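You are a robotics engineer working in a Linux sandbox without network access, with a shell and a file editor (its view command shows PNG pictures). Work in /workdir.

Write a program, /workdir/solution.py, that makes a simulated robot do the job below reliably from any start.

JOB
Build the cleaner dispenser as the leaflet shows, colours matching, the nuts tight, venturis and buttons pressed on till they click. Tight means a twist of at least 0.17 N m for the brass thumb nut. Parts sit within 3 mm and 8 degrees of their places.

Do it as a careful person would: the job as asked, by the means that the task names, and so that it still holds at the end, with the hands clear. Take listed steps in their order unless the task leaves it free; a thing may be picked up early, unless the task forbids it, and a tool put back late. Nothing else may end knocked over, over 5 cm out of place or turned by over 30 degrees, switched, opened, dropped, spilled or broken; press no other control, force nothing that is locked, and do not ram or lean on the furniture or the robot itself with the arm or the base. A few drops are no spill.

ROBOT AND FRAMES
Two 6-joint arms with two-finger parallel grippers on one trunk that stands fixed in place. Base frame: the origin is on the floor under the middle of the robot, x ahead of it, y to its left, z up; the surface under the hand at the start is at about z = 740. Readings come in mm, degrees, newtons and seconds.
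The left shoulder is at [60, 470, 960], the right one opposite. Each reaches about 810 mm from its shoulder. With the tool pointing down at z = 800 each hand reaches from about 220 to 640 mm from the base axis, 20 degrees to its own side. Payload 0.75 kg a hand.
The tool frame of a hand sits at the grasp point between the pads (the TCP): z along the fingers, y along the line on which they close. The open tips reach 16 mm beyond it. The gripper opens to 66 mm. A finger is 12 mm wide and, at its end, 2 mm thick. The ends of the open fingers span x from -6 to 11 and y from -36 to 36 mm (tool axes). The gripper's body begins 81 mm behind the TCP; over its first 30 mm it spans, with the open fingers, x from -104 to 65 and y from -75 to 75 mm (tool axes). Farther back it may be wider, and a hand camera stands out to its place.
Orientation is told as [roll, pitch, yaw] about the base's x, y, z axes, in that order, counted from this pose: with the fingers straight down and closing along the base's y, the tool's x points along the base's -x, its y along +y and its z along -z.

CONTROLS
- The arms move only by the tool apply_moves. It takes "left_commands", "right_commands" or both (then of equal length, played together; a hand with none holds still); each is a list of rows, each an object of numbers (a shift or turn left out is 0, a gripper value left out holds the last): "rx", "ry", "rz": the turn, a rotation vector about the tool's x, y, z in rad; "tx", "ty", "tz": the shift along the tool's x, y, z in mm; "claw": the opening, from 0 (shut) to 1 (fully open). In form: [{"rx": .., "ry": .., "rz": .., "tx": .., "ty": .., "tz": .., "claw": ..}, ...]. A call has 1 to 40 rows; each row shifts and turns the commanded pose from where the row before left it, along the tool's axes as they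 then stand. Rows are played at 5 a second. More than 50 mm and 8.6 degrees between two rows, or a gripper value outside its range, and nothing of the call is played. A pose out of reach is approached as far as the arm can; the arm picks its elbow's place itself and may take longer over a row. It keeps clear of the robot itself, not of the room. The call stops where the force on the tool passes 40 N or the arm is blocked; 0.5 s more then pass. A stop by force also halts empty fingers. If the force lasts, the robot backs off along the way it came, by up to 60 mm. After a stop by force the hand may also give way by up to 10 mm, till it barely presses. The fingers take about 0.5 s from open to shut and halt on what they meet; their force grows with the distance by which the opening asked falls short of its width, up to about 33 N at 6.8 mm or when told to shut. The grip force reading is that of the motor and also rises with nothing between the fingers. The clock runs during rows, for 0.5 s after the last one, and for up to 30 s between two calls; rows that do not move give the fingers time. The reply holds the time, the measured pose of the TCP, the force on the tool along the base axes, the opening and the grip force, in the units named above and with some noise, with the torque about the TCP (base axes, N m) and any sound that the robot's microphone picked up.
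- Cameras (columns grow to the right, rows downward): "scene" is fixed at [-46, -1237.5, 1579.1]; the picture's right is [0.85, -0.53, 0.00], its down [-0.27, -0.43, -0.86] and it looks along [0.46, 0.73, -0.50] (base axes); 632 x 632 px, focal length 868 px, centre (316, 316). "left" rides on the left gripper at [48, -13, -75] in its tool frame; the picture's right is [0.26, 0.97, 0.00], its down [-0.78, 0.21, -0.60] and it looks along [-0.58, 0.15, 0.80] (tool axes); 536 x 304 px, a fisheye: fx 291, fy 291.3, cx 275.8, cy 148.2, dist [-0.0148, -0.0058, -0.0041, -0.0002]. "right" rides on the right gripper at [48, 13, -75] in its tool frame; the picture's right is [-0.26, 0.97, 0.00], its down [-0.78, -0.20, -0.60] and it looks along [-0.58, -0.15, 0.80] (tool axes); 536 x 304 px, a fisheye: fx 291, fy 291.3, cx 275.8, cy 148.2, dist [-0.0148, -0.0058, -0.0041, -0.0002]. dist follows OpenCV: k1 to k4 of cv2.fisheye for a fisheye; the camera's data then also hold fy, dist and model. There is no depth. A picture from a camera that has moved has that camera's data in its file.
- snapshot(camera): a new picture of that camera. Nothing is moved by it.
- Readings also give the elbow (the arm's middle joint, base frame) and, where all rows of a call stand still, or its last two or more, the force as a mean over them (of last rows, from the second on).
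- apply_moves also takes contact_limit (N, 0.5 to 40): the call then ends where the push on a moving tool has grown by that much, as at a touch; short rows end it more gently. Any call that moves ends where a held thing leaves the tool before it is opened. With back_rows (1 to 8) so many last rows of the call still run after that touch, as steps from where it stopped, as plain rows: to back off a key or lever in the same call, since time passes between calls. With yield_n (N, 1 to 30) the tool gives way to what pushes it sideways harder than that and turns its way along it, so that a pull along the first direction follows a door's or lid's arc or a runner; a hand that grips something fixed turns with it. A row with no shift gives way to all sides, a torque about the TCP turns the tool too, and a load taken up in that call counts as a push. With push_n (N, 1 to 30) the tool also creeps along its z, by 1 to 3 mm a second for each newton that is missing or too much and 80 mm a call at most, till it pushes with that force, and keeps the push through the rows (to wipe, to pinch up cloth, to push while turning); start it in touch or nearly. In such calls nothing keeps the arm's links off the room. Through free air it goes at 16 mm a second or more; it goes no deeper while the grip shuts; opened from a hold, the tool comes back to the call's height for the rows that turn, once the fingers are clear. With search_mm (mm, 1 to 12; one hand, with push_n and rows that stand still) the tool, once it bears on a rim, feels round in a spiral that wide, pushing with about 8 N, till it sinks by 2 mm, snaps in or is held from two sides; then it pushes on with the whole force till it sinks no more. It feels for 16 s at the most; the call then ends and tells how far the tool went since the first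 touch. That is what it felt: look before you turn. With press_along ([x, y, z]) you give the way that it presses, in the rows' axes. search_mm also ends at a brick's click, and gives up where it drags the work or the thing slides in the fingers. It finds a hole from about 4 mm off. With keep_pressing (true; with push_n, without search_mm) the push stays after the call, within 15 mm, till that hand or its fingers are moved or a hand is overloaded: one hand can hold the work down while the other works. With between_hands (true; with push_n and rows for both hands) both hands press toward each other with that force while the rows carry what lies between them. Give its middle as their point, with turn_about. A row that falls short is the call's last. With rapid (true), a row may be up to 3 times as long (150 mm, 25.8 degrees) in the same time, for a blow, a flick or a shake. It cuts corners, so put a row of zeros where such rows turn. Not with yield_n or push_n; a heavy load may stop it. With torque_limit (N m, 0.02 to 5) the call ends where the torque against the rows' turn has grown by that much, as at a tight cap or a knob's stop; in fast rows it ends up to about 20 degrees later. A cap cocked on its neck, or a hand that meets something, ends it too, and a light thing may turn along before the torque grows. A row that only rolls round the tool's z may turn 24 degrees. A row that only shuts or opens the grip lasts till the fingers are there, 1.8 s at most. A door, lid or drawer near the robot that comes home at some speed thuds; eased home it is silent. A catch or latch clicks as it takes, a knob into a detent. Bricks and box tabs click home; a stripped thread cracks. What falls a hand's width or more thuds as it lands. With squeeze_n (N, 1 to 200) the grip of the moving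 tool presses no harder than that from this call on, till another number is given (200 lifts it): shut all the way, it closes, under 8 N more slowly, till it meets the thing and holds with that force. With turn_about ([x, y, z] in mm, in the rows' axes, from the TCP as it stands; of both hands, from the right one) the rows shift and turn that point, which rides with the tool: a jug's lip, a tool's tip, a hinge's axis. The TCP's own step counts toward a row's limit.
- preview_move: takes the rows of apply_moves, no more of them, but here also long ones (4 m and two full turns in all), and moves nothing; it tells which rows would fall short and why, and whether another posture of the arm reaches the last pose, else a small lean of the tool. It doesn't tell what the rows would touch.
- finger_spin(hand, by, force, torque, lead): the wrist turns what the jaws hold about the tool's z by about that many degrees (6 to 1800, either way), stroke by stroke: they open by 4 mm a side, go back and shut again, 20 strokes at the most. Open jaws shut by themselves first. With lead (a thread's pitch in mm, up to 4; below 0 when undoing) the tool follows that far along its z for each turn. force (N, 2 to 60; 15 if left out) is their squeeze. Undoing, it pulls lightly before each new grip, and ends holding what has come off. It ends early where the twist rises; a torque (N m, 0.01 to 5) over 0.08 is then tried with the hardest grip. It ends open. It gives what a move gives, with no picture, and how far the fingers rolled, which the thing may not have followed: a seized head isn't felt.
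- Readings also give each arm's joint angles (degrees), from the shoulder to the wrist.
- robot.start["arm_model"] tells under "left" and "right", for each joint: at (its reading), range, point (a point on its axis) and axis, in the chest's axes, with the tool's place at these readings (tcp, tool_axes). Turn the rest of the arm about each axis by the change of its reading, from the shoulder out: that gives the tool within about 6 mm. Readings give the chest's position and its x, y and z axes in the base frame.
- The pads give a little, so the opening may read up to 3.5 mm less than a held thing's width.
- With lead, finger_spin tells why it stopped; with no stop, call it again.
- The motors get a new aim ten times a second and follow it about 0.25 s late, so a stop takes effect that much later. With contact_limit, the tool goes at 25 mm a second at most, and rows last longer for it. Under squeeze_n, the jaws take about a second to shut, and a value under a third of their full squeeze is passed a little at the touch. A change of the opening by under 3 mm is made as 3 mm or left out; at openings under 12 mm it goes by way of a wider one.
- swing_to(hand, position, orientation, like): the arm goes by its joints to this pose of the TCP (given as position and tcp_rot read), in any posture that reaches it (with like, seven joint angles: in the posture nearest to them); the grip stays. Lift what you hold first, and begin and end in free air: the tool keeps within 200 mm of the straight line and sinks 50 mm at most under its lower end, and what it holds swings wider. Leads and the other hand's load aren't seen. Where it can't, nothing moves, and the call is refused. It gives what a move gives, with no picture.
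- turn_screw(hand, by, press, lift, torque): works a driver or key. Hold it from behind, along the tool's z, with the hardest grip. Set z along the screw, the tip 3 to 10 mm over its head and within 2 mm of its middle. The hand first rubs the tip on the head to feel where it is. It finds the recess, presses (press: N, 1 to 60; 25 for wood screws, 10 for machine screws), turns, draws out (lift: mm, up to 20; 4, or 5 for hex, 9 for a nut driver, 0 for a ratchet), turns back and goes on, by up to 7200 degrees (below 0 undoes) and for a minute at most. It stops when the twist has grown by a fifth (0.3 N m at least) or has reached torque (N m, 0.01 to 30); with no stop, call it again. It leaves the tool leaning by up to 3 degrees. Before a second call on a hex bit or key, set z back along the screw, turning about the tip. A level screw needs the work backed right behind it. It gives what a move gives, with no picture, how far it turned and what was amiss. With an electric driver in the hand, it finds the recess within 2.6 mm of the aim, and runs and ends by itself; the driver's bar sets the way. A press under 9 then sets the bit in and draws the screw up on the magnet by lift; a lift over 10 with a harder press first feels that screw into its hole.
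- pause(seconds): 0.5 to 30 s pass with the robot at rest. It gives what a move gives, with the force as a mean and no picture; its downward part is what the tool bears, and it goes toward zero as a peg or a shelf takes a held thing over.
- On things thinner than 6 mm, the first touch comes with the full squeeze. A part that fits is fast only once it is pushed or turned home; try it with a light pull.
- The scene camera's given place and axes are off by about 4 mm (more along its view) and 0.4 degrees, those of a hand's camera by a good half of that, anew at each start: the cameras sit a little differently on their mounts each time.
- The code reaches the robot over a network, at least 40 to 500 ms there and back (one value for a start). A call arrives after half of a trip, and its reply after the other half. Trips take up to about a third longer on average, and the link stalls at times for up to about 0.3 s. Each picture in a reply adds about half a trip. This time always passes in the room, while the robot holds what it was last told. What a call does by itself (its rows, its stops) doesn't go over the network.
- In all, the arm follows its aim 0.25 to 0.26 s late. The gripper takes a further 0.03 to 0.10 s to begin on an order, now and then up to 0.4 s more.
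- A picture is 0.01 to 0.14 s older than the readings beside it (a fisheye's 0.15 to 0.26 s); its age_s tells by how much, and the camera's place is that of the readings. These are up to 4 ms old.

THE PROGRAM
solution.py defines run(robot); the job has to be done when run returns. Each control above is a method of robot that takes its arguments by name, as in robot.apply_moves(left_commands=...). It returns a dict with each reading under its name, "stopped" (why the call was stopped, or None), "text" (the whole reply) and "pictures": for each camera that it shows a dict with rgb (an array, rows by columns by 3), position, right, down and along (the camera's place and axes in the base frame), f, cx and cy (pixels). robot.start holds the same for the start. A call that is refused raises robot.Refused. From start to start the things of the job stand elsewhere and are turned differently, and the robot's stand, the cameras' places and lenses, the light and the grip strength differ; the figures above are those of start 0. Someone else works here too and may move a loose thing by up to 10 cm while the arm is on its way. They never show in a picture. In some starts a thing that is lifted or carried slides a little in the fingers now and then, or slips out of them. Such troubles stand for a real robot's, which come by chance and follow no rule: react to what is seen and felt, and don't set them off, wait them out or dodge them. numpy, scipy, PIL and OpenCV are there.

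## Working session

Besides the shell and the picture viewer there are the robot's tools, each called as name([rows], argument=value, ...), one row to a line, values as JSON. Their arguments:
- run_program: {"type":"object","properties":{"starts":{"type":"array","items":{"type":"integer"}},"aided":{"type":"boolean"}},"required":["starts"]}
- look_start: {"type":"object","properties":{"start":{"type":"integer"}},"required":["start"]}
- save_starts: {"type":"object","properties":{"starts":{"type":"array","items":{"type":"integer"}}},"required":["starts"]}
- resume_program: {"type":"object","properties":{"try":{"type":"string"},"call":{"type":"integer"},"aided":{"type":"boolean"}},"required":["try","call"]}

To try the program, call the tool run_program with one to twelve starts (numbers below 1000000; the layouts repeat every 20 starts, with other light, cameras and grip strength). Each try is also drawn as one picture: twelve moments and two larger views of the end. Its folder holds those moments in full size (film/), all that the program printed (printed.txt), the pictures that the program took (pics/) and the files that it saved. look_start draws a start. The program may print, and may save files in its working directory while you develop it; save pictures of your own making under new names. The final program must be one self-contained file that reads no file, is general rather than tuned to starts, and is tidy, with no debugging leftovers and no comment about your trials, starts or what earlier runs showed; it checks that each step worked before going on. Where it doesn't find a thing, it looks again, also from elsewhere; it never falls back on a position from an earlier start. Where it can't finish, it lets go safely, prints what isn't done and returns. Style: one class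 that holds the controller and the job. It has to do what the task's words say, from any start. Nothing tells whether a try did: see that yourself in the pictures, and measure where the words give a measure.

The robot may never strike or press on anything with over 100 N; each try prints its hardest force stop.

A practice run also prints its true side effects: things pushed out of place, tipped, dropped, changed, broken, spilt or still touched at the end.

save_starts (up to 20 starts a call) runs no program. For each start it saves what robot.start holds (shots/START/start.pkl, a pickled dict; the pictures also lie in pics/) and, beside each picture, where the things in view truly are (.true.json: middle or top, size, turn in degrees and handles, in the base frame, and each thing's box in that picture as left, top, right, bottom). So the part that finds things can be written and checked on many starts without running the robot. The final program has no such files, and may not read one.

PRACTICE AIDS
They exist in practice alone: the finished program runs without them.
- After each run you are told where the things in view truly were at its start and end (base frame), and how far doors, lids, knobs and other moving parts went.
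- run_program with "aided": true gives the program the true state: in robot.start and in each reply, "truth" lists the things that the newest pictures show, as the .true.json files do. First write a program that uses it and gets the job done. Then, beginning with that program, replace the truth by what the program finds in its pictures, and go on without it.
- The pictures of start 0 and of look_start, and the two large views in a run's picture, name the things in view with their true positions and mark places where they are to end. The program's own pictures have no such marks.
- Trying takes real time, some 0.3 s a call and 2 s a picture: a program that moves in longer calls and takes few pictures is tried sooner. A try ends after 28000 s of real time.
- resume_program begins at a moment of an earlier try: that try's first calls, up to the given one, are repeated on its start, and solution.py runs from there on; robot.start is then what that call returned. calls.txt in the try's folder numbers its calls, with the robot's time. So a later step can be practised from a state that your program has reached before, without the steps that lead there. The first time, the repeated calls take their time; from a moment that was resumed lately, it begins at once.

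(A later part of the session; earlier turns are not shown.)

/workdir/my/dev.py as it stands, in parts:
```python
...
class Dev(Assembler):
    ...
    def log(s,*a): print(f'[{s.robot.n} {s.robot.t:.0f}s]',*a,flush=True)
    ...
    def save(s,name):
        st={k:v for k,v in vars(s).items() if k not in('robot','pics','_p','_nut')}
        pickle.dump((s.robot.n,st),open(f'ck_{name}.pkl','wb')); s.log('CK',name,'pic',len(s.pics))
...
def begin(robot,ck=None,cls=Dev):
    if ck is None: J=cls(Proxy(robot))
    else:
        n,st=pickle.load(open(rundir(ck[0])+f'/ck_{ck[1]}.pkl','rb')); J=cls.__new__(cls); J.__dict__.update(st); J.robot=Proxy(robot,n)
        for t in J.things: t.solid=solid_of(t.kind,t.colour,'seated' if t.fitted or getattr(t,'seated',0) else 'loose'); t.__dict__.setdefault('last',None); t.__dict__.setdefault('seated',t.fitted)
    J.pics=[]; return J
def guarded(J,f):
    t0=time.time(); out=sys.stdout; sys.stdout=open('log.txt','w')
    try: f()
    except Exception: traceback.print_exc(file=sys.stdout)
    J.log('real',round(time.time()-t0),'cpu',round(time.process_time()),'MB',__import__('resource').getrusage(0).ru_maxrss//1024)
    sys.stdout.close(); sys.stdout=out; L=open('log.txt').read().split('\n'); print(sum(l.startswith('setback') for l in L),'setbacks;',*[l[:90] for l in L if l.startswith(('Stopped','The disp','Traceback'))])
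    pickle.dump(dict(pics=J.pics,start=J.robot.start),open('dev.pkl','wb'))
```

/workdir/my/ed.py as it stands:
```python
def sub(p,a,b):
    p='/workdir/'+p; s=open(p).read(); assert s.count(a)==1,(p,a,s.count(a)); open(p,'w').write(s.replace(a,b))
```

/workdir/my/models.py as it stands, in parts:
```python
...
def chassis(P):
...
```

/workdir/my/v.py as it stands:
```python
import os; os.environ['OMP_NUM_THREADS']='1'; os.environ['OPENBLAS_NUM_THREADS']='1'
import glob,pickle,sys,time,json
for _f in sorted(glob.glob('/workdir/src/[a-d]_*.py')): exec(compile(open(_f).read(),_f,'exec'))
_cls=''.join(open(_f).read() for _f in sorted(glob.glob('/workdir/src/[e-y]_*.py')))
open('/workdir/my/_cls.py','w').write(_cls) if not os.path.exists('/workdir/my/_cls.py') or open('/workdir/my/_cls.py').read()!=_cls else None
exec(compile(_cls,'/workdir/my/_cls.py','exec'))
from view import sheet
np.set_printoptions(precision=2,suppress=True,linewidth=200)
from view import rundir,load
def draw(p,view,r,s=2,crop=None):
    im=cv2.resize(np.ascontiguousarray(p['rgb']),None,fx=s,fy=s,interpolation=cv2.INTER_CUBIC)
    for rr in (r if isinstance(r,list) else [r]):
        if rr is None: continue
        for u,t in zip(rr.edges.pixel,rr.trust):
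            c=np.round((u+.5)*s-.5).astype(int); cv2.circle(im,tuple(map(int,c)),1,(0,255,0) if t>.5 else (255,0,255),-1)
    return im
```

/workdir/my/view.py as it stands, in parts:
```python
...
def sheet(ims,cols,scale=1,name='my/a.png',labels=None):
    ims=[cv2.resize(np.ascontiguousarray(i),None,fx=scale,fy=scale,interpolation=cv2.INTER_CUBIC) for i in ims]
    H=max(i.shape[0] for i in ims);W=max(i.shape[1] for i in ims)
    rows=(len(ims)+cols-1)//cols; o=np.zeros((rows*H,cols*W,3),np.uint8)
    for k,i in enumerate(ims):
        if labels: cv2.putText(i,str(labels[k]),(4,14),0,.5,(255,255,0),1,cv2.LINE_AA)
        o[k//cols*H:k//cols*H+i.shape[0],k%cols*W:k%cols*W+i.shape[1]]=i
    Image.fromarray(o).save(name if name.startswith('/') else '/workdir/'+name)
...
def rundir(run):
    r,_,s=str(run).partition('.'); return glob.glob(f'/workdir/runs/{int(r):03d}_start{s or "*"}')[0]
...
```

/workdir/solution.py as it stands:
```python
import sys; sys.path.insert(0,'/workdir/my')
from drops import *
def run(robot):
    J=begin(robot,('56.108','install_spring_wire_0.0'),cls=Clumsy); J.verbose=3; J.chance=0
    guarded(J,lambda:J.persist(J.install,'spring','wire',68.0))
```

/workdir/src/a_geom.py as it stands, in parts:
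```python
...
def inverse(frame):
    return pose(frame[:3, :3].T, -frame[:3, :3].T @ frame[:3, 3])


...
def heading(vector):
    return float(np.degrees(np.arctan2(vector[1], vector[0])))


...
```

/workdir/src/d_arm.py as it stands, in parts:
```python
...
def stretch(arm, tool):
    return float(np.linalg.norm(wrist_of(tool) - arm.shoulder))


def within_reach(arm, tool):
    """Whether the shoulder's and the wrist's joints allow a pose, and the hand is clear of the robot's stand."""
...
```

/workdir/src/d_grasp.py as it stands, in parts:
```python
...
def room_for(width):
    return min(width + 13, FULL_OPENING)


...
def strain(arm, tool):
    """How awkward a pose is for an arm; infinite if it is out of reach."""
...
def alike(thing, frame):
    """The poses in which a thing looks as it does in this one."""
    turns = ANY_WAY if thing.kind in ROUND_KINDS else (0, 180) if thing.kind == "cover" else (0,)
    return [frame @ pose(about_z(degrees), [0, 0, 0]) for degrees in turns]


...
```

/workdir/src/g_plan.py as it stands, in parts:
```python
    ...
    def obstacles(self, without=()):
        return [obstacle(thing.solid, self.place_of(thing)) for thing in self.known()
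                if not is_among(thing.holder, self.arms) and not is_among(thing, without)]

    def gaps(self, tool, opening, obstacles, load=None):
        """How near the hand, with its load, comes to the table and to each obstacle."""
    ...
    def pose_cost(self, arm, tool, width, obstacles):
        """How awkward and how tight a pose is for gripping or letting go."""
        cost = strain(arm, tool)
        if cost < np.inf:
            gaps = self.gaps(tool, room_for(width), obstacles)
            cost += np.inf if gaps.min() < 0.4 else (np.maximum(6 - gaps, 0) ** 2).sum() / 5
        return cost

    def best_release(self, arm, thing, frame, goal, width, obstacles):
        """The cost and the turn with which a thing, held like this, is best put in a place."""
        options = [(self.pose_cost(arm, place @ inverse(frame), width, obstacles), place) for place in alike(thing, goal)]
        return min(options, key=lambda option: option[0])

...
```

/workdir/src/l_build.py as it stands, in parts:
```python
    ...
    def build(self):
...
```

```bash
cd /workdir; python3 - <<'E'
import sys; sys.path.insert(0,'my')
from ed import sub
sub('src/g_plan.py','''        options = [(self.pose_cost(arm, place @ inverse(frame), width, obstacles), place) for place in alike(thing, goal)]
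''','''        places = alike(thing, goal)
        options = [(self.pose_cost(arm, place @ inverse(frame), width, obstacles), place) for place in places]
''')
E
python3 my/build.py; python3 my/lint.py solution.py | tail -2; cat my/st.py; cat my/qual.py | head -30
```

```text
2079 lines
undefined []
lines 2080 >120 0 >130 0 max 120
import sys,re,glob,os
# per part: grasp tilt/width, number of descents (inspections), seconds
for pat in sys.argv[1:]:
  for d in sorted(glob.glob(f'/workdir/runs/{int(pat):03d}_start*'),key=lambda d:int(d.split('start')[1])):
    f=d+'/log.txt' if os.path.exists(d+'/log.txt') else d+'/printed.txt'
    out=[]; cur=None
    for l in open(f):
        m=re.match(r'\[(\d+) (\d+)s\] STEP install_(\w+?)_',l)
        if m: cur=dict(k=m[3][:3],t=int(m[2]),n=0,g='',sb=0); continue
        if not cur: continue
        m=re.search(r'pick \w+ (\w+).*tilt (\d+) w ([\d.]+)',l)
        if m and m[1][:3]==cur['k']: cur['g']=m[2]+('n' if m[3]=='17' else ''); cur['n']=0; cur['held']=1
        if 'leaving' in l: cur['held']=0
        if cur.get('held') and re.search(r'see \d+ chassis',l): cur['n']+=1
        if l.startswith('setback'): cur['sb']+=1
        m=re.match(r'\[(\d+) (\d+)s\] (CK install|STEP retire)',l)
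        if m: out.append(f"{cur['k']}{cur['g']}"+(f"x{cur['n']}" if cur['n']!=1 else '')+'!'*cur['sb']); cur=None
    print(d.split('/')[-1],' '.join(out))
import re,glob,sys,collections,numpy as np
res=collections.defaultdict(list)
for pat in sys.argv[1:]:
  for d in sorted(glob.glob(f'/workdir/runs/{int(pat):03d}_start*')):
    ctx='free'
    for l in open(d+'/log.txt'):
        if '] pick ' in l: ctx='hover'
        elif '  held ' in l: ctx='held'
        elif 'leaving' in l: ctx='seat'
        elif re.search(r'STEP|  lies|  left |seek|RECOVER',l): ctx='free'
        m=re.search(r'see (\d+) (\w+) (\w+) \(([\d.]+), (\d+), ([\d.]+)\)',l)
        if m: res[m[2],ctx].append((float(m[4]),d[-3:]+'/'+m[1]))
for k in sorted(res):
    r=sorted(res[k]); print(k,len(r),'med',r[len(r)//2][0],'p10',r[len(r)//10][0],' '.join(f'{a}@{b}' for a,b in r[:(12 if k[0]=="cover" else 3)]))
```

run_program(starts=[300,301,302,303,304,305,306,307,308,309])

```text
start 300: the program ran to its end; ended at 1612 s after 1015 calls; force stops 0; side effects: none; picture: runs/058_start300/film.png
truly, at the start (base frame, mm): dispenser chassis middle [560.0, -93.0, 771.0], turned -79.0 degrees; red piston middle [632.0, 95.0, 770.0], turned 80.0 degrees; yellow metering tip middle [676.0, 148.0, 758.0], turned 89.0 degrees; return spring middle [371.0, -312.0, 751.0], turned 88.0 degrees; blue piston middle [520.0, 114.0, 770.0], turned 84.0 degrees; purple metering tip middle [678.0, 228.0, 758.0], turned 89.0 degrees; return spring middle [527.0, -299.0, 751.0], turned 90.0 degrees; green piston middle [581.0, 111.0, 770.0], turned 85.0 degrees; orange metering tip middle [677.0, 188.0, 758.0], turned 89.0 degrees; return spring middle [370.0, -356.0, 751.0], turned 64.0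 degrees; valve cover middle [679.0, -482.0, 747.0], turned -86.0 degrees; venturi middle [391.0, 62.0, 756.0], turned -94.0 degrees; red push button middle [415.0, -413.0, 749.0], turned 101.0 degrees; venturi middle [438.0, 118.0, 756.0], turned -96.0 degrees; blue push button middle [481.0, -300.0, 749.0], turned 74.0 degrees; venturi middle [475.0, 206.0, 756.0], turned -55.0 degrees
truly, at the end (base frame, mm): dispenser chassis middle [292.0, -7.0, 771.0], turned -93.0 degrees; red piston middle [340.0, 51.0, 790.0], turned 50.0 degrees; yellow metering tip middle [284.0, 54.0, 785.0], turned 11.0 degrees; return spring middle [340.0, 52.0, 797.0], turned 116.0 degrees; blue piston middle [337.0, -17.0, 790.0], turned 65.0 degrees; purple metering tip middle [281.0, -14.0, 785.0], turned 26.0 degrees; return spring middle [334.0, -84.0, 797.0], turned 133.0 degrees; green piston middle [334.0, -84.0, 790.0], turned 53.0 degrees; orange metering tip middle [278.0, -82.0, 785.0], turned 26.0 degrees; return spring middle [337.0, -17.0, 797.0], turned 107.0 degrees; valve cover middle [338.0, -16.0, 778.0], turned 87.0 degrees; venturi middle [274.0, -14.0, 764.0], turned -93.0 degrees; red push button middle [340.0, 51.0, 817.0], turned 143.0 degrees; venturi middle [277.0, 54.0, 764.0], turned -93.0 degrees; blue push button middle [337.0, -17.0, 817.0], turned 117.0 degrees; venturi middle [271.0, -82.0, 764.0], turned -92.0 degrees
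setback: the nut is not where it was
The dispenser is built.

start 301: the program ran to its end; ended at 1608 s after 991 calls; force stops 0; side effects: none; picture: runs/058_start301/film.png
truly, at the start (base frame, mm): dispenser chassis middle [553.0, 7.0, 771.0], turned -82.0 degrees; red piston middle [579.0, 262.0, 770.0], turned 108.0 degrees; yellow metering tip middle [675.0, 242.0, 758.0], turned 82.0 degrees; return spring middle [362.0, -127.0, 751.0], turned 126.0 degrees; blue piston middle [625.0, 341.0, 770.0], turned 87.0 degrees; purple metering tip middle [686.0, 321.0, 758.0], turned 82.0 degrees; return spring middle [407.0, -221.0, 751.0], turned 72.0 degrees; green piston middle [531.0, 212.0, 770.0], turned 94.0 degrees; orange metering tip middle [681.0, 282.0, 758.0], turned 82.0 degrees; return spring middle [514.0, -250.0, 751.0], turned 118.0 degrees; valve cover middle [669.0, -335.0, 747.0], turned -90.0 degrees; venturi middle [368.0, 140.0, 756.0], turned -84.0 degrees; red push button middle [545.0, -371.0, 749.0], turned 91.0 degrees; venturi middle [428.0, 199.0, 756.0], turned -94.0 degrees; blue push button middle [410.0, -171.0, 749.0], turned 115.0 degrees; venturi middle [402.0, 318.0, 756.0], turned -126.0 degrees
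truly, at the end (base frame, mm): dispenser chassis middle [289.0, -4.0, 771.0], turned -93.0 degrees; red piston middle [337.0, 54.0, 790.0], turned 60.0 degrees; yellow metering tip middle [281.0, 56.0, 785.0], turned 35.0 degrees; return spring middle [336.0, 53.0, 797.0], turned 138.0 degrees; blue piston middle [334.0, -14.0, 790.0], turned 42.0 degrees; purple metering tip middle [277.0, -12.0, 785.0], turned 35.0 degrees; return spring middle [330.0, -82.0, 797.0], turned 99.0 degrees; orange metering tip middle [275.0, -79.0, 785.0], turned 19.0 degrees; return spring middle [333.0, -14.0, 797.0], turned 145.0 degrees; valve cover middle [334.0, -14.0, 778.0], turned -93.0 degrees; venturi middle [268.0, -79.0, 764.0], turned -92.0 degrees; red push button middle [337.0, 54.0, 817.0], turned 134.0 degrees; venturi middle [271.0, -11.0, 764.0], turned -93.0 degrees; blue push button middle [334.0, -14.0, 817.0], turned 129.0 degrees; venturi middle [274.0, 57.0, 764.0], turned -92.0 degrees; green push button middle [331.0, -82.0, 817.0], turned 126.0 degrees
The dispenser is built.

start 302: the program ran to its end; ended at 1577 s after 1020 calls; force stops 0; side effects: none; picture: runs/058_start302/film.png
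truly, at the start (base frame, mm): dispenser chassis middle [536.0, -5.0, 771.0], turned -82.0 degrees; red piston middle [642.0, 192.0, 770.0], turned 104.0 degrees; yellow metering tip middle [713.0, 230.0, 758.0], turned 102.0 degrees; return spring middle [527.0, -314.0, 751.0], turned 80.0 degrees; blue piston middle [537.0, 278.0, 770.0], turned 98.0 degrees; purple metering tip middle [697.0, 308.0, 758.0], turned 102.0 degrees; return spring middle [539.0, -192.0, 751.0], turned 102.0 degrees; green piston middle [536.0, 180.0, 770.0], turned 72.0 degrees; orange metering tip middle [705.0, 269.0, 758.0], turned 102.0 degrees; return spring middle [381.0, -267.0, 751.0], turned 109.0 degrees; valve cover middle [666.0, -344.0, 747.0], turned -93.0 degrees; venturi middle [422.0, 204.0, 756.0], turned -74.0 degrees; red push button middle [526.0, -405.0, 749.0], turned 90.0 degrees; venturi middle [374.0, 147.0, 756.0], turned -101.0 degrees; blue push button middle [599.0, -231.0, 749.0], turned 84.0 degrees; venturi middle [401.0, 294.0, 756.0], turned -111.0 degrees
truly, at the end (base frame, mm): dispenser chassis middle [298.0, -12.0, 771.0], turned -90.0 degrees; red piston middle [343.0, 49.0, 790.0], turned 64.0 degrees; yellow metering tip middle [287.0, 48.0, 785.0], turned 31.0 degrees; return spring middle [344.0, -87.0, 797.0], turned 127.0 degrees; purple metering tip middle [287.0, -20.0, 785.0], turned 58.0 degrees; return spring middle [343.0, 48.0, 797.0], turned 132.0 degrees; orange metering tip middle [288.0, -88.0, 785.0], turned 57.0 degrees; return spring middle [343.0, -19.0, 797.0], turned 139.0 degrees; valve cover middle [343.0, -20.0, 778.0], turned -90.0 degrees; venturi middle [281.0, -88.0, 764.0], turned -89.0 degrees; red push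 button middle [343.0, 49.0, 817.0], turned 137.0 degrees; venturi middle [280.0, -20.0, 764.0], turned -90.0 degrees; blue push button middle [343.0, -20.0, 817.0], turned 114.0 degrees; venturi middle [280.0, 48.0, 764.0], turned -90.0 degrees; green push button middle [344.0, -87.0, 817.0], turned 100.0 degrees; brass thumb nut middle [344.0, -129.0, 793.0], turned 116.0 degrees
setback: the venturi is not where it was
The dispenser is built.

start 303: the program ran to its end; ended at 2220 s after 1282 calls; force stops 0; side effects: none; picture: runs/058_start303/film.png
truly, at the start (base frame, mm): dispenser chassis middle [559.0, -23.0, 771.0], turned -70.0 degrees; red piston middle [657.0, 205.0, 770.0], turned 93.0 degrees; yellow metering tip middle [664.0, 255.0, 758.0], turned 85.0 degrees; return spring middle [328.0, -165.0, 751.0], turned 70.0 degrees; blue piston middle [581.0, 347.0, 770.0], turned 62.0 degrees; purple metering tip middle [671.0, 335.0, 758.0], turned 85.0 degrees; return spring middle [440.0, -266.0, 751.0], turned 118.0 degrees; green piston middle [597.0, 188.0, 770.0], turned 109.0 degrees; orange metering tip middle [667.0, 295.0, 758.0], turned 85.0 degrees; return spring middle [389.0, -317.0, 751.0], turned 100.0 degrees; valve cover middle [684.0, -375.0, 747.0], turned -78.0 degrees; venturi middle [359.0, 124.0, 756.0], turned -83.0 degrees; red push button middle [593.0, -397.0, 749.0], turned 84.0 degrees; venturi middle [358.0, 209.0, 756.0], turned -114.0 degrees; blue push button middle [537.0, -251.0, 749.0], turned 96.0 degrees; venturi middle [515.0, 208.0, 756.0], turned -97.0 degrees
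truly, at the end (base frame, mm): dispenser chassis middle [292.0, -3.0, 771.0], turned -91.0 degrees; red piston middle [339.0, 56.0, 790.0], turned 67.0 degrees; yellow metering tip middle [283.0, 58.0, 785.0], turned 24.0 degrees; return spring middle [366.0, -226.0, 751.0], turned 70.0 degrees; blue piston middle [337.0, -12.0, 790.0], turned 16.0 degrees; purple metering tip middle [281.0, -10.0, 785.0], turned 9.0 degrees; return spring middle [440.0, -266.0, 751.0], turned 118.0 degrees; green piston middle [335.0, -80.0, 790.0], turned 79.0 degrees; orange metering tip middle [279.0, -79.0, 785.0], turned 26.0 degrees; return spring middle [389.0, -317.0, 751.0], turned 100.0 degrees; valve cover middle [338.0, -11.0, 778.0], turned 88.0 degrees; venturi middle [273.0, -78.0, 764.0], turned -91.0 degrees; red push button middle [546.0, -423.0, 749.0], turned 69.0 degrees; venturi middle [276.0, 58.0, 764.0], turned -91.0 degrees; blue push button middle [537.0, -251.0, 749.0], turned 96.0 degrees; venturi middle [274.0, -10.0, 764.0], turned -91.0 degrees
setback: the nut does not sit in its place
setback: a nut is not to be found
setback: a nut is not to be found
setback: a nut is not to be found
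setback: a nut is not to be found
setback: a nut is not to be found
setback: a nut is not to be found
setback: a nut is not to be found
Stopped: a nut is not to be found. Not done: brass nut, brass nut, wire spring, wire spring, wire spring, red button, blue button, green button

start 304: the program ran to its end; ended at 1509 s after 971 calls; force stops 0; side effects: none; picture: runs/058_start304/film.png
truly, at the start (base frame, mm): dispenser chassis middle [520.0, -13.0, 771.0], turned -81.0 degrees; red piston middle [558.0, 241.0, 770.0], turned 121.0 degrees; yellow metering tip middle [705.0, 256.0, 758.0], turned 99.0 degrees; return spring middle [463.0, -243.0, 751.0], turned 70.0 degrees; blue piston middle [610.0, 349.0, 770.0], turned 93.0 degrees; purple metering tip middle [693.0, 335.0, 758.0], turned 99.0 degrees; return spring middle [376.0, -225.0, 751.0], turned 54.0 degrees; green piston middle [618.0, 216.0, 770.0], turned 65.0 degrees; orange metering tip middle [699.0, 296.0, 758.0], turned 99.0 degrees; return spring middle [384.0, -339.0, 751.0], turned 129.0 degrees; valve cover middle [693.0, -371.0, 747.0], turned -82.0 degrees; venturi middle [359.0, 134.0, 756.0], turned -51.0 degrees; red push button middle [510.0, -384.0, 749.0], turned 101.0 degrees; venturi middle [462.0, 237.0, 756.0], turned -111.0 degrees; blue push button middle [597.0, -285.0, 749.0], turned 76.0 degrees; venturi middle [503.0, 306.0, 756.0], turned -84.0 degrees
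truly, at the end (base frame, mm): dispenser chassis middle [290.0, -15.0, 771.0], turned -91.0 degrees; red piston middle [336.0, 45.0, 790.0], turned 91.0 degrees; yellow metering tip middle [281.0, 45.0, 785.0], turned 36.0 degrees; blue piston middle [335.0, -24.0, 790.0], turned 53.0 degrees; purple metering tip middle [279.0, -22.0, 785.0], turned 38.0 degrees; orange metering tip middle [278.0, -90.0, 785.0], turned 38.0 degrees; valve cover middle [334.0, -23.0, 778.0], turned -91.0 degrees; venturi middle [271.0, -90.0, 764.0], turned -91.0 degrees; red push button middle [336.0, 45.0, 817.0], turned 145.0 degrees; venturi middle [274.0, 46.0, 764.0], turned -91.0 degrees; venturi middle [272.0, -22.0, 764.0], turned -91.0 degrees; green push button middle [333.0, -91.0, 817.0], turned 114.0 degrees; brass thumb nut middle [337.0, 86.0, 793.0], turned 81.0 degrees; brass thumb nut middle [333.0, -133.0, 793.0], turned 108.0 degrees; tip holder middle [698.0, 297.0, 747.0], turned -81.0 degrees
setback: the venturi is not where it was
The dispenser is built.

start 305: the program ran to its end; ended at 1531 s after 981 calls; force stops 0; side effects: none; picture: runs/058_start305/film.png
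truly, at the start (base frame, mm): dispenser chassis middle [563.0, -31.0, 771.0], turned -76.0 degrees; red piston middle [594.0, 249.0, 770.0], turned 61.0 degrees; yellow metering tip middle [682.0, 248.0, 758.0], turned 83.0 degrees; return spring middle [390.0, -191.0, 751.0], turned 104.0 degrees; blue piston middle [606.0, 305.0, 770.0], turned 103.0 degrees; purple metering tip middle [692.0, 328.0, 758.0], turned 83.0 degrees; return spring middle [457.0, -234.0, 751.0], turned 56.0 degrees; green piston middle [567.0, 179.0, 770.0], turned 102.0 degrees; orange metering tip middle [687.0, 288.0, 758.0], turned 83.0 degrees; return spring middle [466.0, -329.0, 751.0], turned 52.0 degrees; valve cover middle [691.0, -377.0, 747.0], turned -104.0 degrees; venturi middle [498.0, 185.0, 756.0], turned -54.0 degrees; red push button middle [535.0, -381.0, 749.0], turned 78.0 degrees; venturi middle [374.0, 192.0, 756.0], turned -67.0 degrees; blue push button middle [402.0, -144.0, 749.0], turned 117.0 degrees; venturi middle [432.0, 346.0, 756.0], turned -65.0 degrees
truly, at the end (base frame, mm): dispenser chassis middle [293.0, -1.0, 771.0], turned -93.0 degrees; red piston middle [341.0, 56.0, 790.0], turned 31.0 degrees; yellow metering tip middle [285.0, 59.0, 785.0], turned 35.0 degrees; return spring middle [334.0, -79.0, 797.0], turned 115.0 degrees; blue piston middle [337.0, -11.0, 790.0], turned 56.0 degrees; purple metering tip middle [282.0, -9.0, 785.0], turned 38.0 degrees; green piston middle [335.0, -79.0, 790.0], turned 68.0 degrees; orange metering tip middle [278.0, -76.0, 785.0], turned 19.0 degrees; return spring middle [337.0, -11.0, 797.0], turned 93.0 degrees; valve cover middle [338.0, -11.0, 778.0], turned -93.0 degrees; venturi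 middle [272.0, -76.0, 764.0], turned -92.0 degrees; red push button middle [341.0, 56.0, 817.0], turned 119.0 degrees; venturi middle [275.0, -8.0, 764.0], turned -93.0 degrees; blue push button middle [337.0, -11.0, 817.0], turned 129.0 degrees; venturi middle [279.0, 60.0, 764.0], turned -93.0 degrees; green push button middle [335.0, -79.0, 817.0], turned 111.0 degrees
The dispenser is built.

start 306: the program ran to its end; ended at 1530 s after 989 calls; force stops 0; side effects: none; picture: runs/058_start306/film.png
truly, at the start (base frame, mm): dispenser chassis middle [544.0, -44.0, 771.0], turned -85.0 degrees; red piston middle [520.0, 175.0, 770.0], turned 81.0 degrees; yellow metering tip middle [670.0, 199.0, 758.0], turned 85.0 degrees; return spring middle [479.0, -269.0, 751.0], turned 83.0 degrees; blue piston middle [615.0, 355.0, 770.0], turned 112.0 degrees; purple metering tip middle [676.0, 279.0, 758.0], turned 85.0 degrees; return spring middle [430.0, -248.0, 751.0], turned 82.0 degrees; green piston middle [657.0, 138.0, 770.0], turned 88.0 degrees; orange metering tip middle [673.0, 239.0, 758.0], turned 85.0 degrees; return spring middle [379.0, -248.0, 751.0], turned 120.0 degrees; valve cover middle [667.0, -353.0, 747.0], turned -85.0 degrees; venturi middle [405.0, 175.0, 756.0], turned -58.0 degrees; red push button middle [527.0, -363.0, 749.0], turned 93.0 degrees; venturi middle [461.0, 239.0, 756.0], turned -92.0 degrees; blue push button middle [565.0, -251.0, 749.0], turned 96.0 degrees; venturi middle [449.0, 338.0, 756.0], turned -69.0 degrees
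truly, at the end (base frame, mm): dispenser chassis middle [283.0, -12.0, 771.0], turned -91.0 degrees; red piston middle [330.0, 47.0, 790.0], turned 51.0 degrees; yellow metering tip middle [274.0, 48.0, 785.0], turned 24.0 degrees; blue piston middle [329.0, -21.0, 790.0], turned 66.0 degrees; purple metering tip middle [272.0, -20.0, 785.0], turned 23.0 degrees; orange metering tip middle [271.0, -88.0, 785.0], turned 23.0 degrees; valve cover middle [328.0, -20.0, 778.0], turned -91.0 degrees; venturi middle [264.0, -88.0, 764.0], turned -91.0 degrees; venturi middle [267.0, 49.0, 764.0], turned -91.0 degrees; venturi middle [266.0, -19.0, 764.0], turned -91.0 degrees; brass thumb nut middle [325.0, -131.0, 793.0], turned 103.0 degrees; brass thumb nut middle [331.0, 89.0, 793.0], turned 119.0 degrees
The dispenser is built.

start 307: the program ran to its end; ended at 1618 s after 1039 calls; force stops 0; side effects: none; picture: runs/058_start307/film.png
truly, at the start (base frame, mm): dispenser chassis middle [562.0, -93.0, 771.0], turned -98.0 degrees; red piston middle [591.0, 141.0, 770.0], turned 69.0 degrees; yellow metering tip middle [689.0, 161.0, 758.0], turned 102.0 degrees; return spring middle [357.0, -267.0, 751.0], turned 125.0 degrees; blue piston middle [466.0, 236.0, 770.0], turned 82.0 degrees; purple metering tip middle [673.0, 240.0, 758.0], turned 102.0 degrees; return spring middle [352.0, -384.0, 751.0], turned 60.0 degrees; green piston middle [655.0, 99.0, 770.0], turned 66.0 degrees; orange metering tip middle [681.0, 201.0, 758.0], turned 102.0 degrees; return spring middle [599.0, -478.0, 751.0], turned 129.0 degrees; valve cover middle [667.0, -455.0, 747.0], turned -87.0 degrees; venturi middle [488.0, 94.0, 756.0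], turned -97.0 degrees; red push button middle [590.0, -345.0, 749.0], turned 80.0 degrees; venturi middle [379.0, 74.0, 756.0], turned -93.0 degrees; blue push button middle [560.0, -280.0, 749.0], turned 82.0 degrees; venturi middle [502.0, 141.0, 756.0], turned -90.0 degrees
truly, at the end (base frame, mm): dispenser chassis middle [292.0, -20.0, 771.0], turned -91.0 degrees; red piston middle [338.0, 40.0, 790.0], turned 41.0 degrees; yellow metering tip middle [282.0, 40.0, 785.0], turned 12.0 degrees; return spring middle [336.0, -96.0, 797.0], turned 155.0 degrees; blue piston middle [337.0, -28.0, 790.0], turned 54.0 degrees; purple metering tip middle [281.0, -28.0, 785.0], turned 42.0 degrees; return spring middle [336.0, -28.0, 797.0], turned 104.0 degrees; green piston middle [335.0, -96.0, 790.0], turned 36.0 degrees; orange metering tip middle [280.0, -96.0, 785.0], turned 40.0 degrees; return spring middle [337.0, 40.0, 797.0], turned -170.0 degrees; valve cover middle [337.0, -28.0, 778.0], turned 89.0 degrees; venturi middle [275.0, 41.0, 764.0], turned -91.0 degrees; red push button middle [338.0, 40.0, 817.0], turned 125.0 degrees; venturi middle [273.0, -96.0, 764.0], turned -91.0 degrees; blue push button middle [337.0, -28.0, 817.0], turned 127.0 degrees; venturi middle [274.0, -27.0, 764.0], turned -91.0 degrees
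setback: the venturi is not where it was
The dispenser is built.

start 308: the program ran to its end; ended at 1887 s after 995 calls; force stops 0; side effects: none; picture: runs/058_start308/film.png
truly, at the start (base frame, mm): dispenser chassis middle [563.0, -21.0, 771.0], turned -105.0 degrees; red piston middle [495.0, 185.0, 770.0], turned 128.0 degrees; yellow metering tip middle [682.0, 243.0, 758.0], turned 55.0 degrees; return spring middle [403.0, -150.0, 751.0], turned 104.0 degrees; blue piston middle [456.0, 311.0, 770.0], turned 75.0 degrees; purple metering tip middle [728.0, 308.0, 758.0], turned 55.0 degrees; return spring middle [472.0, -247.0, 751.0], turned 65.0 degrees; green piston middle [592.0, 191.0, 770.0], turned 125.0 degrees; orange metering tip middle [705.0, 275.0, 758.0], turned 55.0 degrees; return spring middle [386.0, -346.0, 751.0], turned 121.0 degrees; valve cover middle [659.0, -361.0, 747.0], turned -92.0 degrees; venturi middle [378.0, 159.0, 756.0], turned -92.0 degrees; red push button middle [513.0, -401.0, 749.0], turned 115.0 degrees; venturi middle [500.0, 233.0, 756.0], turned -90.0 degrees; blue push button middle [537.0, -219.0, 749.0], turned 61.0 degrees; venturi middle [554.0, 369.0, 756.0], turned -76.0 degrees
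truly, at the end (base frame, mm): dispenser chassis middle [299.0, -7.0, 771.0], turned -94.0 degrees; red piston middle [348.0, 50.0, 790.0], turned 95.0 degrees; yellow metering tip middle [292.0, 54.0, 785.0], turned 22.0 degrees; return spring middle [339.0, -86.0, 797.0], turned 115.0 degrees; blue piston middle [344.0, -18.0, 790.0], turned 26.0 degrees; purple metering tip middle [287.0, -14.0, 785.0], turned 0.0 degrees; return spring middle [348.0, 49.0, 797.0], turned 90.0 degrees; orange metering tip middle [282.0, -81.0, 785.0], turned 4.0 degrees; return spring middle [343.0, -18.0, 797.0], turned 162.0 degrees; valve cover middle [343.0, -18.0, 778.0], turned -94.0 degrees; venturi middle [281.0, -14.0, 764.0], turned -94.0 degrees; red push button middle [348.0, 50.0, 817.0], turned 157.0 degrees; venturi middle [276.0, -81.0, 764.0], turned -94.0 degrees; blue push button middle [344.0, -18.0, 817.0], turned 88.0 degrees; venturi middle [285.0, 54.0, 764.0], turned -94.0 degrees; green push button middle [338.0, -86.0, 817.0], turned 132.0 degrees
setback: the venturi is not where it was
setback: stopped in row 6 (right hand): the held thing left the tool; the commanded pose is now the measured one
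The dispenser is built.

start 309: the program ran to its end; ended at 1754 s after 1038 calls; force stops 0; side effects: none; picture: runs/058_start309/film.png
truly, at the start (base frame, mm): dispenser chassis middle [568.0, -96.0, 771.0], turned -73.0 degrees; red piston middle [564.0, 173.0, 770.0], turned 95.0 degrees; yellow metering tip middle [646.0, 154.0, 758.0], turned 85.0 degrees; return spring middle [327.0, -268.0, 751.0], turned 123.0 degrees; blue piston middle [515.0, 143.0, 770.0], turned 70.0 degrees; purple metering tip middle [653.0, 234.0, 758.0], turned 85.0 degrees; return spring middle [412.0, -360.0, 751.0], turned 55.0 degrees; green piston middle [570.0, 106.0, 770.0], turned 94.0 degrees; orange metering tip middle [650.0, 194.0, 758.0], turned 85.0 degrees; return spring middle [458.0, -481.0, 751.0], turned 102.0 degrees; valve cover middle [703.0, -457.0, 747.0], turned -92.0 degrees; venturi middle [382.0, 6.0, 756.0], turned -112.0 degrees; red push button middle [595.0, -448.0, 749.0], turned 85.0 degrees; venturi middle [378.0, 72.0, 756.0], turned -88.0 degrees; blue push button middle [501.0, -293.0, 749.0], turned 69.0 degrees; venturi middle [480.0, 201.0, 756.0], turned -110.0 degrees
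truly, at the end (base frame, mm): dispenser chassis middle [300.0, -9.0, 771.0], turned -92.0 degrees; red piston middle [347.0, 50.0, 790.0], turned 63.0 degrees; yellow metering tip middle [291.0, 51.0, 785.0], turned 54.0 degrees; return spring middle [343.0, -87.0, 797.0], turned 152.0 degrees; blue piston middle [344.0, -19.0, 790.0], turned 39.0 degrees; purple metering tip middle [288.0, -16.0, 785.0], turned 53.0 degrees; return spring middle [345.0, -19.0, 797.0], turned 97.0 degrees; green piston middle [343.0, -86.0, 790.0], turned 65.0 degrees; orange metering tip middle [287.0, -84.0, 785.0], turned 45.0 degrees; return spring middle [347.0, 49.0, 797.0], turned 164.0 degrees; valve cover middle [345.0, -18.0, 778.0], turned -92.0 degrees; venturi middle [282.0, -17.0, 764.0], turned -92.0 degrees; red push button middle [347.0, 50.0, 817.0], turned 143.0 degrees; venturi middle [280.0, -85.0, 764.0], turned -92.0 degrees; blue push button middle [344.0, -19.0, 817.0], turned 112.0 degrees; venturi middle [284.0, 51.0, 764.0], turned -92.0 degrees
setback: the chassis is not where it was
setback: the chassis is not where it was
The dispenser is built.
```

```bash
cd /workdir; cp solution.py my/solution_058.py; ls runs/058_start303 | head; ls runs/058_start303/pics | wc -l; ls runs/058_start303/pics | tail -4; awk '{print $1,$2,$4}' runs/058_start303/calls.txt | grep -n snapshot | sed -n '95,125p' | tr '\n' ';'; cat my/view.py | head -40
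```

```text
calls.txt
film
film.png
pics
printed.txt
solution.py
812
997_left.json
997_left.png
999_left.json
999_left.png
643:643 1022.5 snapshot;645:645 1026.3 snapshot;647:647 1029.8 snapshot;649:649 1033.1 snapshot;651:651 1036.1 snapshot;653:653 1039.4 snapshot;655:655 1042.9 snapshot;657:657 1046.2 snapshot;659:659 1049.1 snapshot;661:661 1052.3 snapshot;663:663 1056.4 snapshot;665:665 1060.1 snapshot;667:667 1064.6 snapshot;669:669 1068.9 snapshot;671:671 1072.0 snapshot;673:673 1075.1 snapshot;675:675 1078.3 snapshot;677:677 1082.6 snapshot;679:679 1086.4 snapshot;681:681 1091.3 snapshot;684:684 1098.1 snapshot;686:686 1101.5 snapshot;688:688 1104.5 snapshot;690:690 1107.8 snapshot;692:692 1111.6 snapshot;694:694 1114.8 snapshot;696:696 1117.9 snapshot;698:698 1121.2 snapshot;700:700 1126.1 snapshot;702:702 1129.8 snapshot;704:704 1134.4 snapshot;import sys,pickle,numpy as np,cv2
from PIL import Image
def sheet(ims,cols,scale=1,name='my/a.png',labels=None):
    ims=[cv2.resize(np.ascontiguousarray(i),None,fx=scale,fy=scale,interpolation=cv2.INTER_CUBIC) for i in ims]
    H=max(i.shape[0] for i in ims);W=max(i.shape[1] for i in ims)
    rows=(len(ims)+cols-1)//cols; o=np.zeros((rows*H,cols*W,3),np.uint8)
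    for k,i in enumerate(ims):
        if labels: cv2.putText(i,str(labels[k]),(4,14),0,.5,(255,255,0),1,cv2.LINE_AA)
        o[k//cols*H:k//cols*H+i.shape[0],k%cols*W:k%cols*W+i.shape[1]]=i
    Image.fromarray(o).save(name if name.startswith('/') else '/workdir/'+name)
import glob
def rundir(run):
    r,_,s=str(run).partition('.'); return glob.glob(f'/workdir/runs/{int(r):03d}_start{s or "*"}')[0]
def load(run):
    D=pickle.load(open(rundir(run)+'/dev.pkl','rb'))
    for p in D['pics']:
        if 'png' in p: p['rgb']=cv2.imdecode(p['png'],1)
    return D
if __name__=='__main__':
    # RUN "[idx]" cols scale [crop] [nofit]
    import glob
    D=load(sys.argv[1])['pics']
    ix=[i%len(D) for i in eval(sys.argv[2]) if i<len(D)]; s=float(sys.argv[4]); ims=[]
    for i in ix:
        im=cv2.resize(np.ascontiguousarray(D[i]['rgb']),None,fx=s,fy=s,interpolation=cv2.INTER_CUBIC)
        if 'nofit' not in sys.argv:
            for px,tr in D[i].get('fits',[]):
                for u,t in zip(px,tr): cv2.circle(im,tuple(map(int,np.round((u+.5)*s-.5))),0 if s<1.5 else 1,(0,255,0) if t>.5 else (255,0,255),-1)
        if 'crop' in sys.argv: im=im[:int(200*s),int(160*s):int(390*s)]
        ims.append(im)
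    sheet(ims,int(sys.argv[3]),1,labels=[f"{i} {D[i].get('tag','')}" for i in ix])
```

View /workdir/runs/058_start303/film.png

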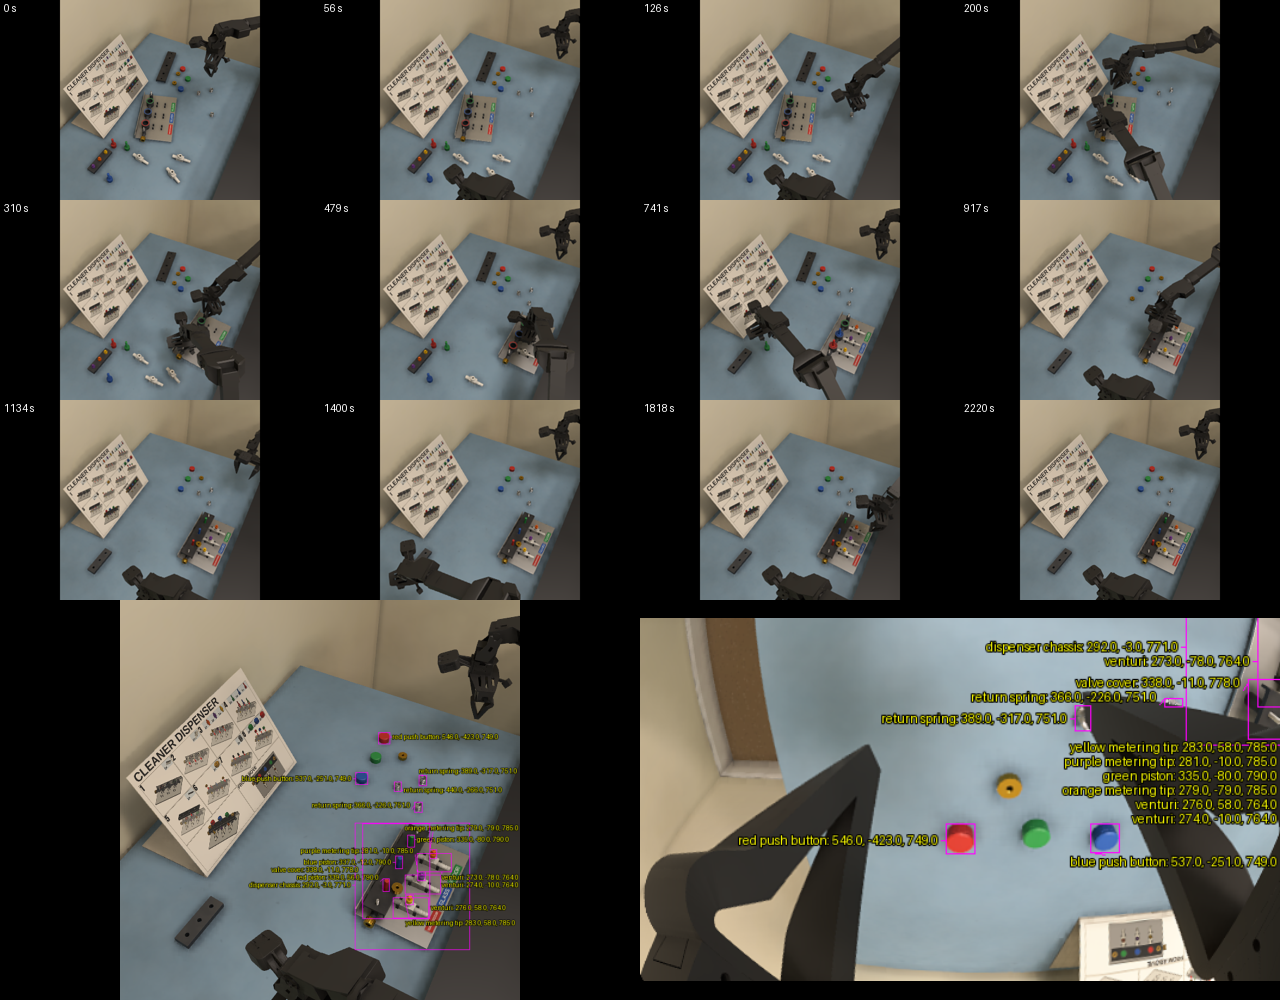

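```bash
cd /workdir; awk '$2>880 && $2<985' runs/058_start303/calls.txt | awk '{printf "%s:%s:%s ", $1,$2,substr($4,1,5)}'; echo; ls runs/058_start303/pics | grep -E "^(5[6-9][0-9]|6[0-2][0-9])_.*png" | tr '\n' ' '
```

```text
555:882.1:apply 556:884.2:apply 557:888.1:apply 558:888.3:snaps 559:894.6:apply 560:895.6:swing 561:896.8:pause 562:896.9:snaps 563:898.8:apply 564:899.7:swing 565:900.9:pause 566:902.6:apply 567:910.6:apply 568:911.6:swing 569:912.7:pause 570:912.9:snaps 571:914.9:swing 572:915.8:swing 573:917.0:pause 574:917.9:swing 575:918.9:swing 576:920.1:pause 577:921.0:swing 578:922.0:swing 579:923.1:pause 580:924.1:swing 581:925.2:pause 582:926.1:swing 583:927.3:pause 584:928.2:swing 585:929.4:pause 586:930.3:swing 587:931.5:pause 588:932.4:swing 589:933.5:pause 590:934.5:swing 591:935.6:pause 592:937.3:apply 593:939.8:apply 594:940.0:snaps 595:945.6:apply 596:946.6:swing 597:947.8:pause 598:947.9:snaps 599:949.8:apply 600:950.7:swing 601:951.9:pause 602:953.6:apply 603:960.3:apply 604:961.2:swing 605:962.4:pause 606:962.6:snaps 607:964.9:swing 608:965.9:swing 609:967.0:pause 610:968.0:swing 611:968.9:swing 612:970.1:pause 613:971.0:swing 614:972.0:swing 615:973.2:pause 616:974.1:swing 617:975.0:swing 618:976.2:pause 619:977.1:swing 620:978.1:swing 621:979.3:pause 622:980.2:swing 623:981.1:swing 624:982.3:pause 625:983.2:swing 626:984.4:pause 
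562_right.png 571_right.png 579_right.png 583_right.png 591_right.png 599_right.png 604_right.png 611_right.png 615_right.png 623_right.png 
```

```bash
cd /workdir; cat runs/058_start303/pics/562_right.json | head -c 600; echo; ls runs/058_start303/pics/*.png | sed 's/.*\///; s/.png//' | sort -n | tr '\n' ' ' | cut -c1-1800; grep -c snapshot runs/058_start303/calls.txt
```

```text
{"position": [546.8, -395.5, 878.7], "right": [0.0382, 0.9987, 0.0327], "down": [0.7951, -0.0502, 0.6045], "along": [0.6054, 0.0028, -0.7959], "f": 291.0, "cx": 275.8, "cy": 148.2, "fy": 291.3, "dist": [-0.0148, -0.0058, -0.0041, -0.0002], "model": "fisheye", "age_s": 0.163}
000_left 000_right 000_scene 010_left 013_left 015_left 018_left 021_left 023_left 026_left 028_left 031_left 033_left 037_right 040_right 042_right 045_right 047_right 051_right 053_right 056_right 058_right 061_right 063_right 066_right 068_right 071_right 073_right 076_right 081_right 090_right 099_right 105_left 115_left 124_left 128_left 138_right 163_left 167_left 176_right 194_left 199_left 207_right 225_left 227_left 230_left 233_right 235_right 241_left 249_left 270_left 276_right 298_left 307_left 329_left 333_left 342_left 366_left 370_left 378_left 394_left 398_left 407_left 425_left 430_left 438_left 450_left 455_left 463_left 477_left 482_left 490_left 507_left 512_left 520_left 534_left 538_right 542_right 550_right 558_right 562_right 571_right 579_right 583_right 591_right 599_right 604_right 611_right 615_right 623_right 648_right 652_right 660_right 688_right 690_right 692_right 697_left 699_left 701_left 703_left 705_left 707_left 709_left 711_left 713_left 715_left 717_left 719_left 721_left 723_left 725_left 727_left 730_left 732_left 734_left 736_left 738_left 741_right 743_right 745_right 747_right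 749_right 751_right 753_right 755_right 757_right 759_right 762_right 764_right 766_right 768_right 770_right 772_right 774_right 776_right 780_left 782_left 784_left 786_left 788_left 790_left 792_left 795_left 797_left 799_left 801_left 803_left 805_left 807_left 809_left 811_left 813_left 815_left 817_left 819_left 821_left 824_right 826_right 828_right 831_right 833_right 835_right 837_right 839_right 841_right 843_right 845_right 847_right 849_right 851_right 853_right 855_right 857_right 859_right 861_right 863_right 865_right 868_right 870_right 872_right 874_right 876_right 878_right 881_left 883_left 885_left 887_left 889_left 891_left 893_lef
403
```

```bash
cd /workdir; cat > my/pv.py <<'E'
# pv.py RUN.START FROM TO cols scale [crop]: the program's own pictures
import sys,glob,os,cv2,numpy as np
from view import sheet,rundir
from PIL import Image
d=rundir(sys.argv[1]); fs=sorted((int(os.path.basename(f).split('_')[0]),f) for f in glob.glob(d+'/pics/*.png'))
fs=[(n,f) for n,f in fs if int(sys.argv[2])<=n<=int(sys.argv[3])]
ims=[np.array(Image.open(f).convert('RGB')) for _,f in fs]
if 'crop' in sys.argv: ims=[i[:220,140:410] for i in ims]
sheet(ims,int(sys.argv[4]),float(sys.argv[5]),labels=[os.path.basename(f)[:-4] for _,f in fs])
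E
cd my; python3 pv.py 58.303 611 692 3 0.8; awk '$1>=626 && $1<=642' ../runs/058_start303/calls.txt | awk '{printf "%s:%s:%s ", $1,$2,substr($4,1,5)}'
```

```text
626:984.4:pause 627:985.3:swing 628:986.5:pause 629:987.4:swing 630:988.5:pause 631:990.2:apply 632:992.7:apply 633:992.9:snaps 634:1001.4:apply 635:1001.6:snaps 636:1006.6:apply 637:1006.8:snaps 638:1008.5:pause 639:1014.4:apply 640:1018.7:apply 641:1018.9:snaps 642:1022.3:apply 
```

View /workdir/my/a.png

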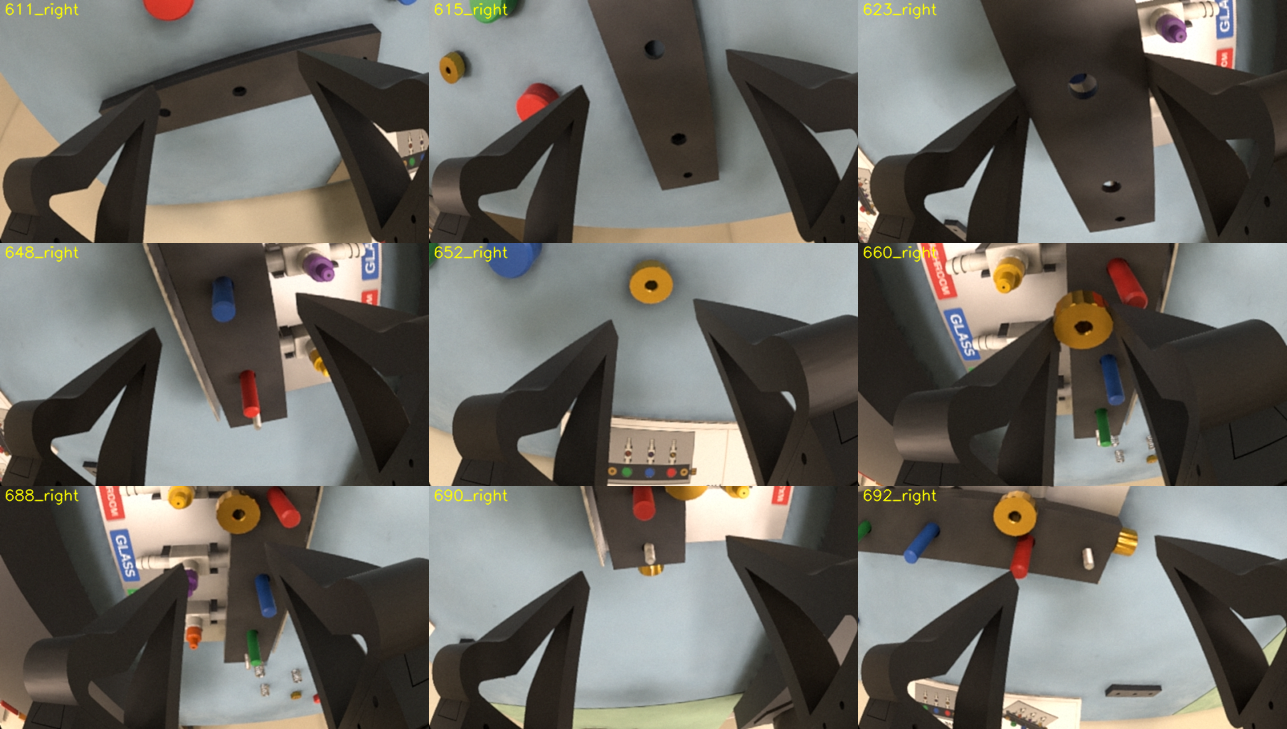

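```bash
cd /workdir; cat > solution.py <<'E'
import sys; sys.path.insert(0,'/workdir/my')
from dev import *
class Stop(BaseException): pass
class D(Dev):
    def offer(s,arm,seat):
        t=arm.held; obs=s.obstacles()
        c=s.best_release(arm,t,t.frame,s.chassis.frame@seat,arm.grasp.width,obs)[0]
        s.log('release cost',c,'nominal',s.best_release(arm,t,inverse(arm.grasp.frame),s.chassis.frame@seat,arm.grasp.width,obs)[0])
        if t.kind=='nut':
            s.save('offer')
            for p in alike(t,s.chassis.frame@seat):
                T=p@inverse(t.frame); print('  ',round(heading(T[:3,1])),round(stretch(arm,T),1),within_reach(arm,T),strain(arm,T),s.gaps(T,room_for(24),obs).min().round(1))
            raise Stop
        return super().offer(arm,seat)
def run(robot):
    J=begin(robot,cls=D); J.verbose=2
    def f():
        try: J.build()
        except Stop: pass
    guarded(J,f)
E
```

```text
(no output)
```

run_program(starts=[303], aided=true)

```text
start 303: the program ran to its end; ended at 915 s after 569 calls; force stops 0; side effects: mix nut is still touched; picture: runs/059_start303/film.png
truly, at the start (base frame, mm): dispenser chassis middle [559.0, -23.0, 771.0], turned -70.0 degrees; red piston middle [657.0, 205.0, 770.0], turned 93.0 degrees; yellow metering tip middle [664.0, 255.0, 758.0], turned 85.0 degrees; return spring middle [328.0, -165.0, 751.0], turned 70.0 degrees; blue piston middle [581.0, 347.0, 770.0], turned 62.0 degrees; purple metering tip middle [671.0, 335.0, 758.0], turned 85.0 degrees; return spring middle [440.0, -266.0, 751.0], turned 118.0 degrees; green piston middle [597.0, 188.0, 770.0], turned 109.0 degrees; orange metering tip middle [667.0, 295.0, 758.0], turned 85.0 degrees; return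 spring middle [389.0, -317.0, 751.0], turned 100.0 degrees; valve cover middle [684.0, -375.0, 747.0], turned -78.0 degrees; venturi middle [359.0, 124.0, 756.0], turned -83.0 degrees; red push button middle [593.0, -397.0, 749.0], turned 84.0 degrees; venturi middle [358.0, 209.0, 756.0], turned -114.0 degrees; blue push button middle [537.0, -251.0, 749.0], turned 96.0 degrees; venturi middle [515.0, 208.0, 756.0], turned -97.0 degrees
truly, at the end (base frame, mm): dispenser chassis middle [296.0, -6.0, 771.0], turned -91.0 degrees; red piston middle [342.0, 53.0, 790.0], turned 63.0 degrees; yellow metering tip middle [287.0, 54.0, 785.0], turned 55.0 degrees; return spring middle [365.0, -227.0, 751.0], turned 78.0 degrees; blue piston middle [341.0, -15.0, 790.0], turned 17.0 degrees; purple metering tip middle [285.0, -14.0, 785.0], turned 39.0 degrees; return spring middle [440.0, -266.0, 751.0], turned 118.0 degrees; green piston middle [339.0, -83.0, 790.0], turned 81.0 degrees; orange metering tip middle [284.0, -82.0, 785.0], turned 25.0 degrees; return spring middle [389.0, -317.0, 751.0], turned 100.0 degrees; valve cover middle [342.0, -15.0, 778.0], turned 89.0 degrees; venturi middle [277.0, -82.0, 764.0], turned -91.0 degrees; red push button middle [545.0, -423.0, 749.0], turned 68.0 degrees; venturi middle [280.0, 54.0, 764.0], turned -91.0 degrees; blue push button middle [537.0, -251.0, 749.0], turned 96.0 degrees; venturi middle [278.0, -14.0, 764.0], turned -91.0 degrees
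1 setbacks;
```

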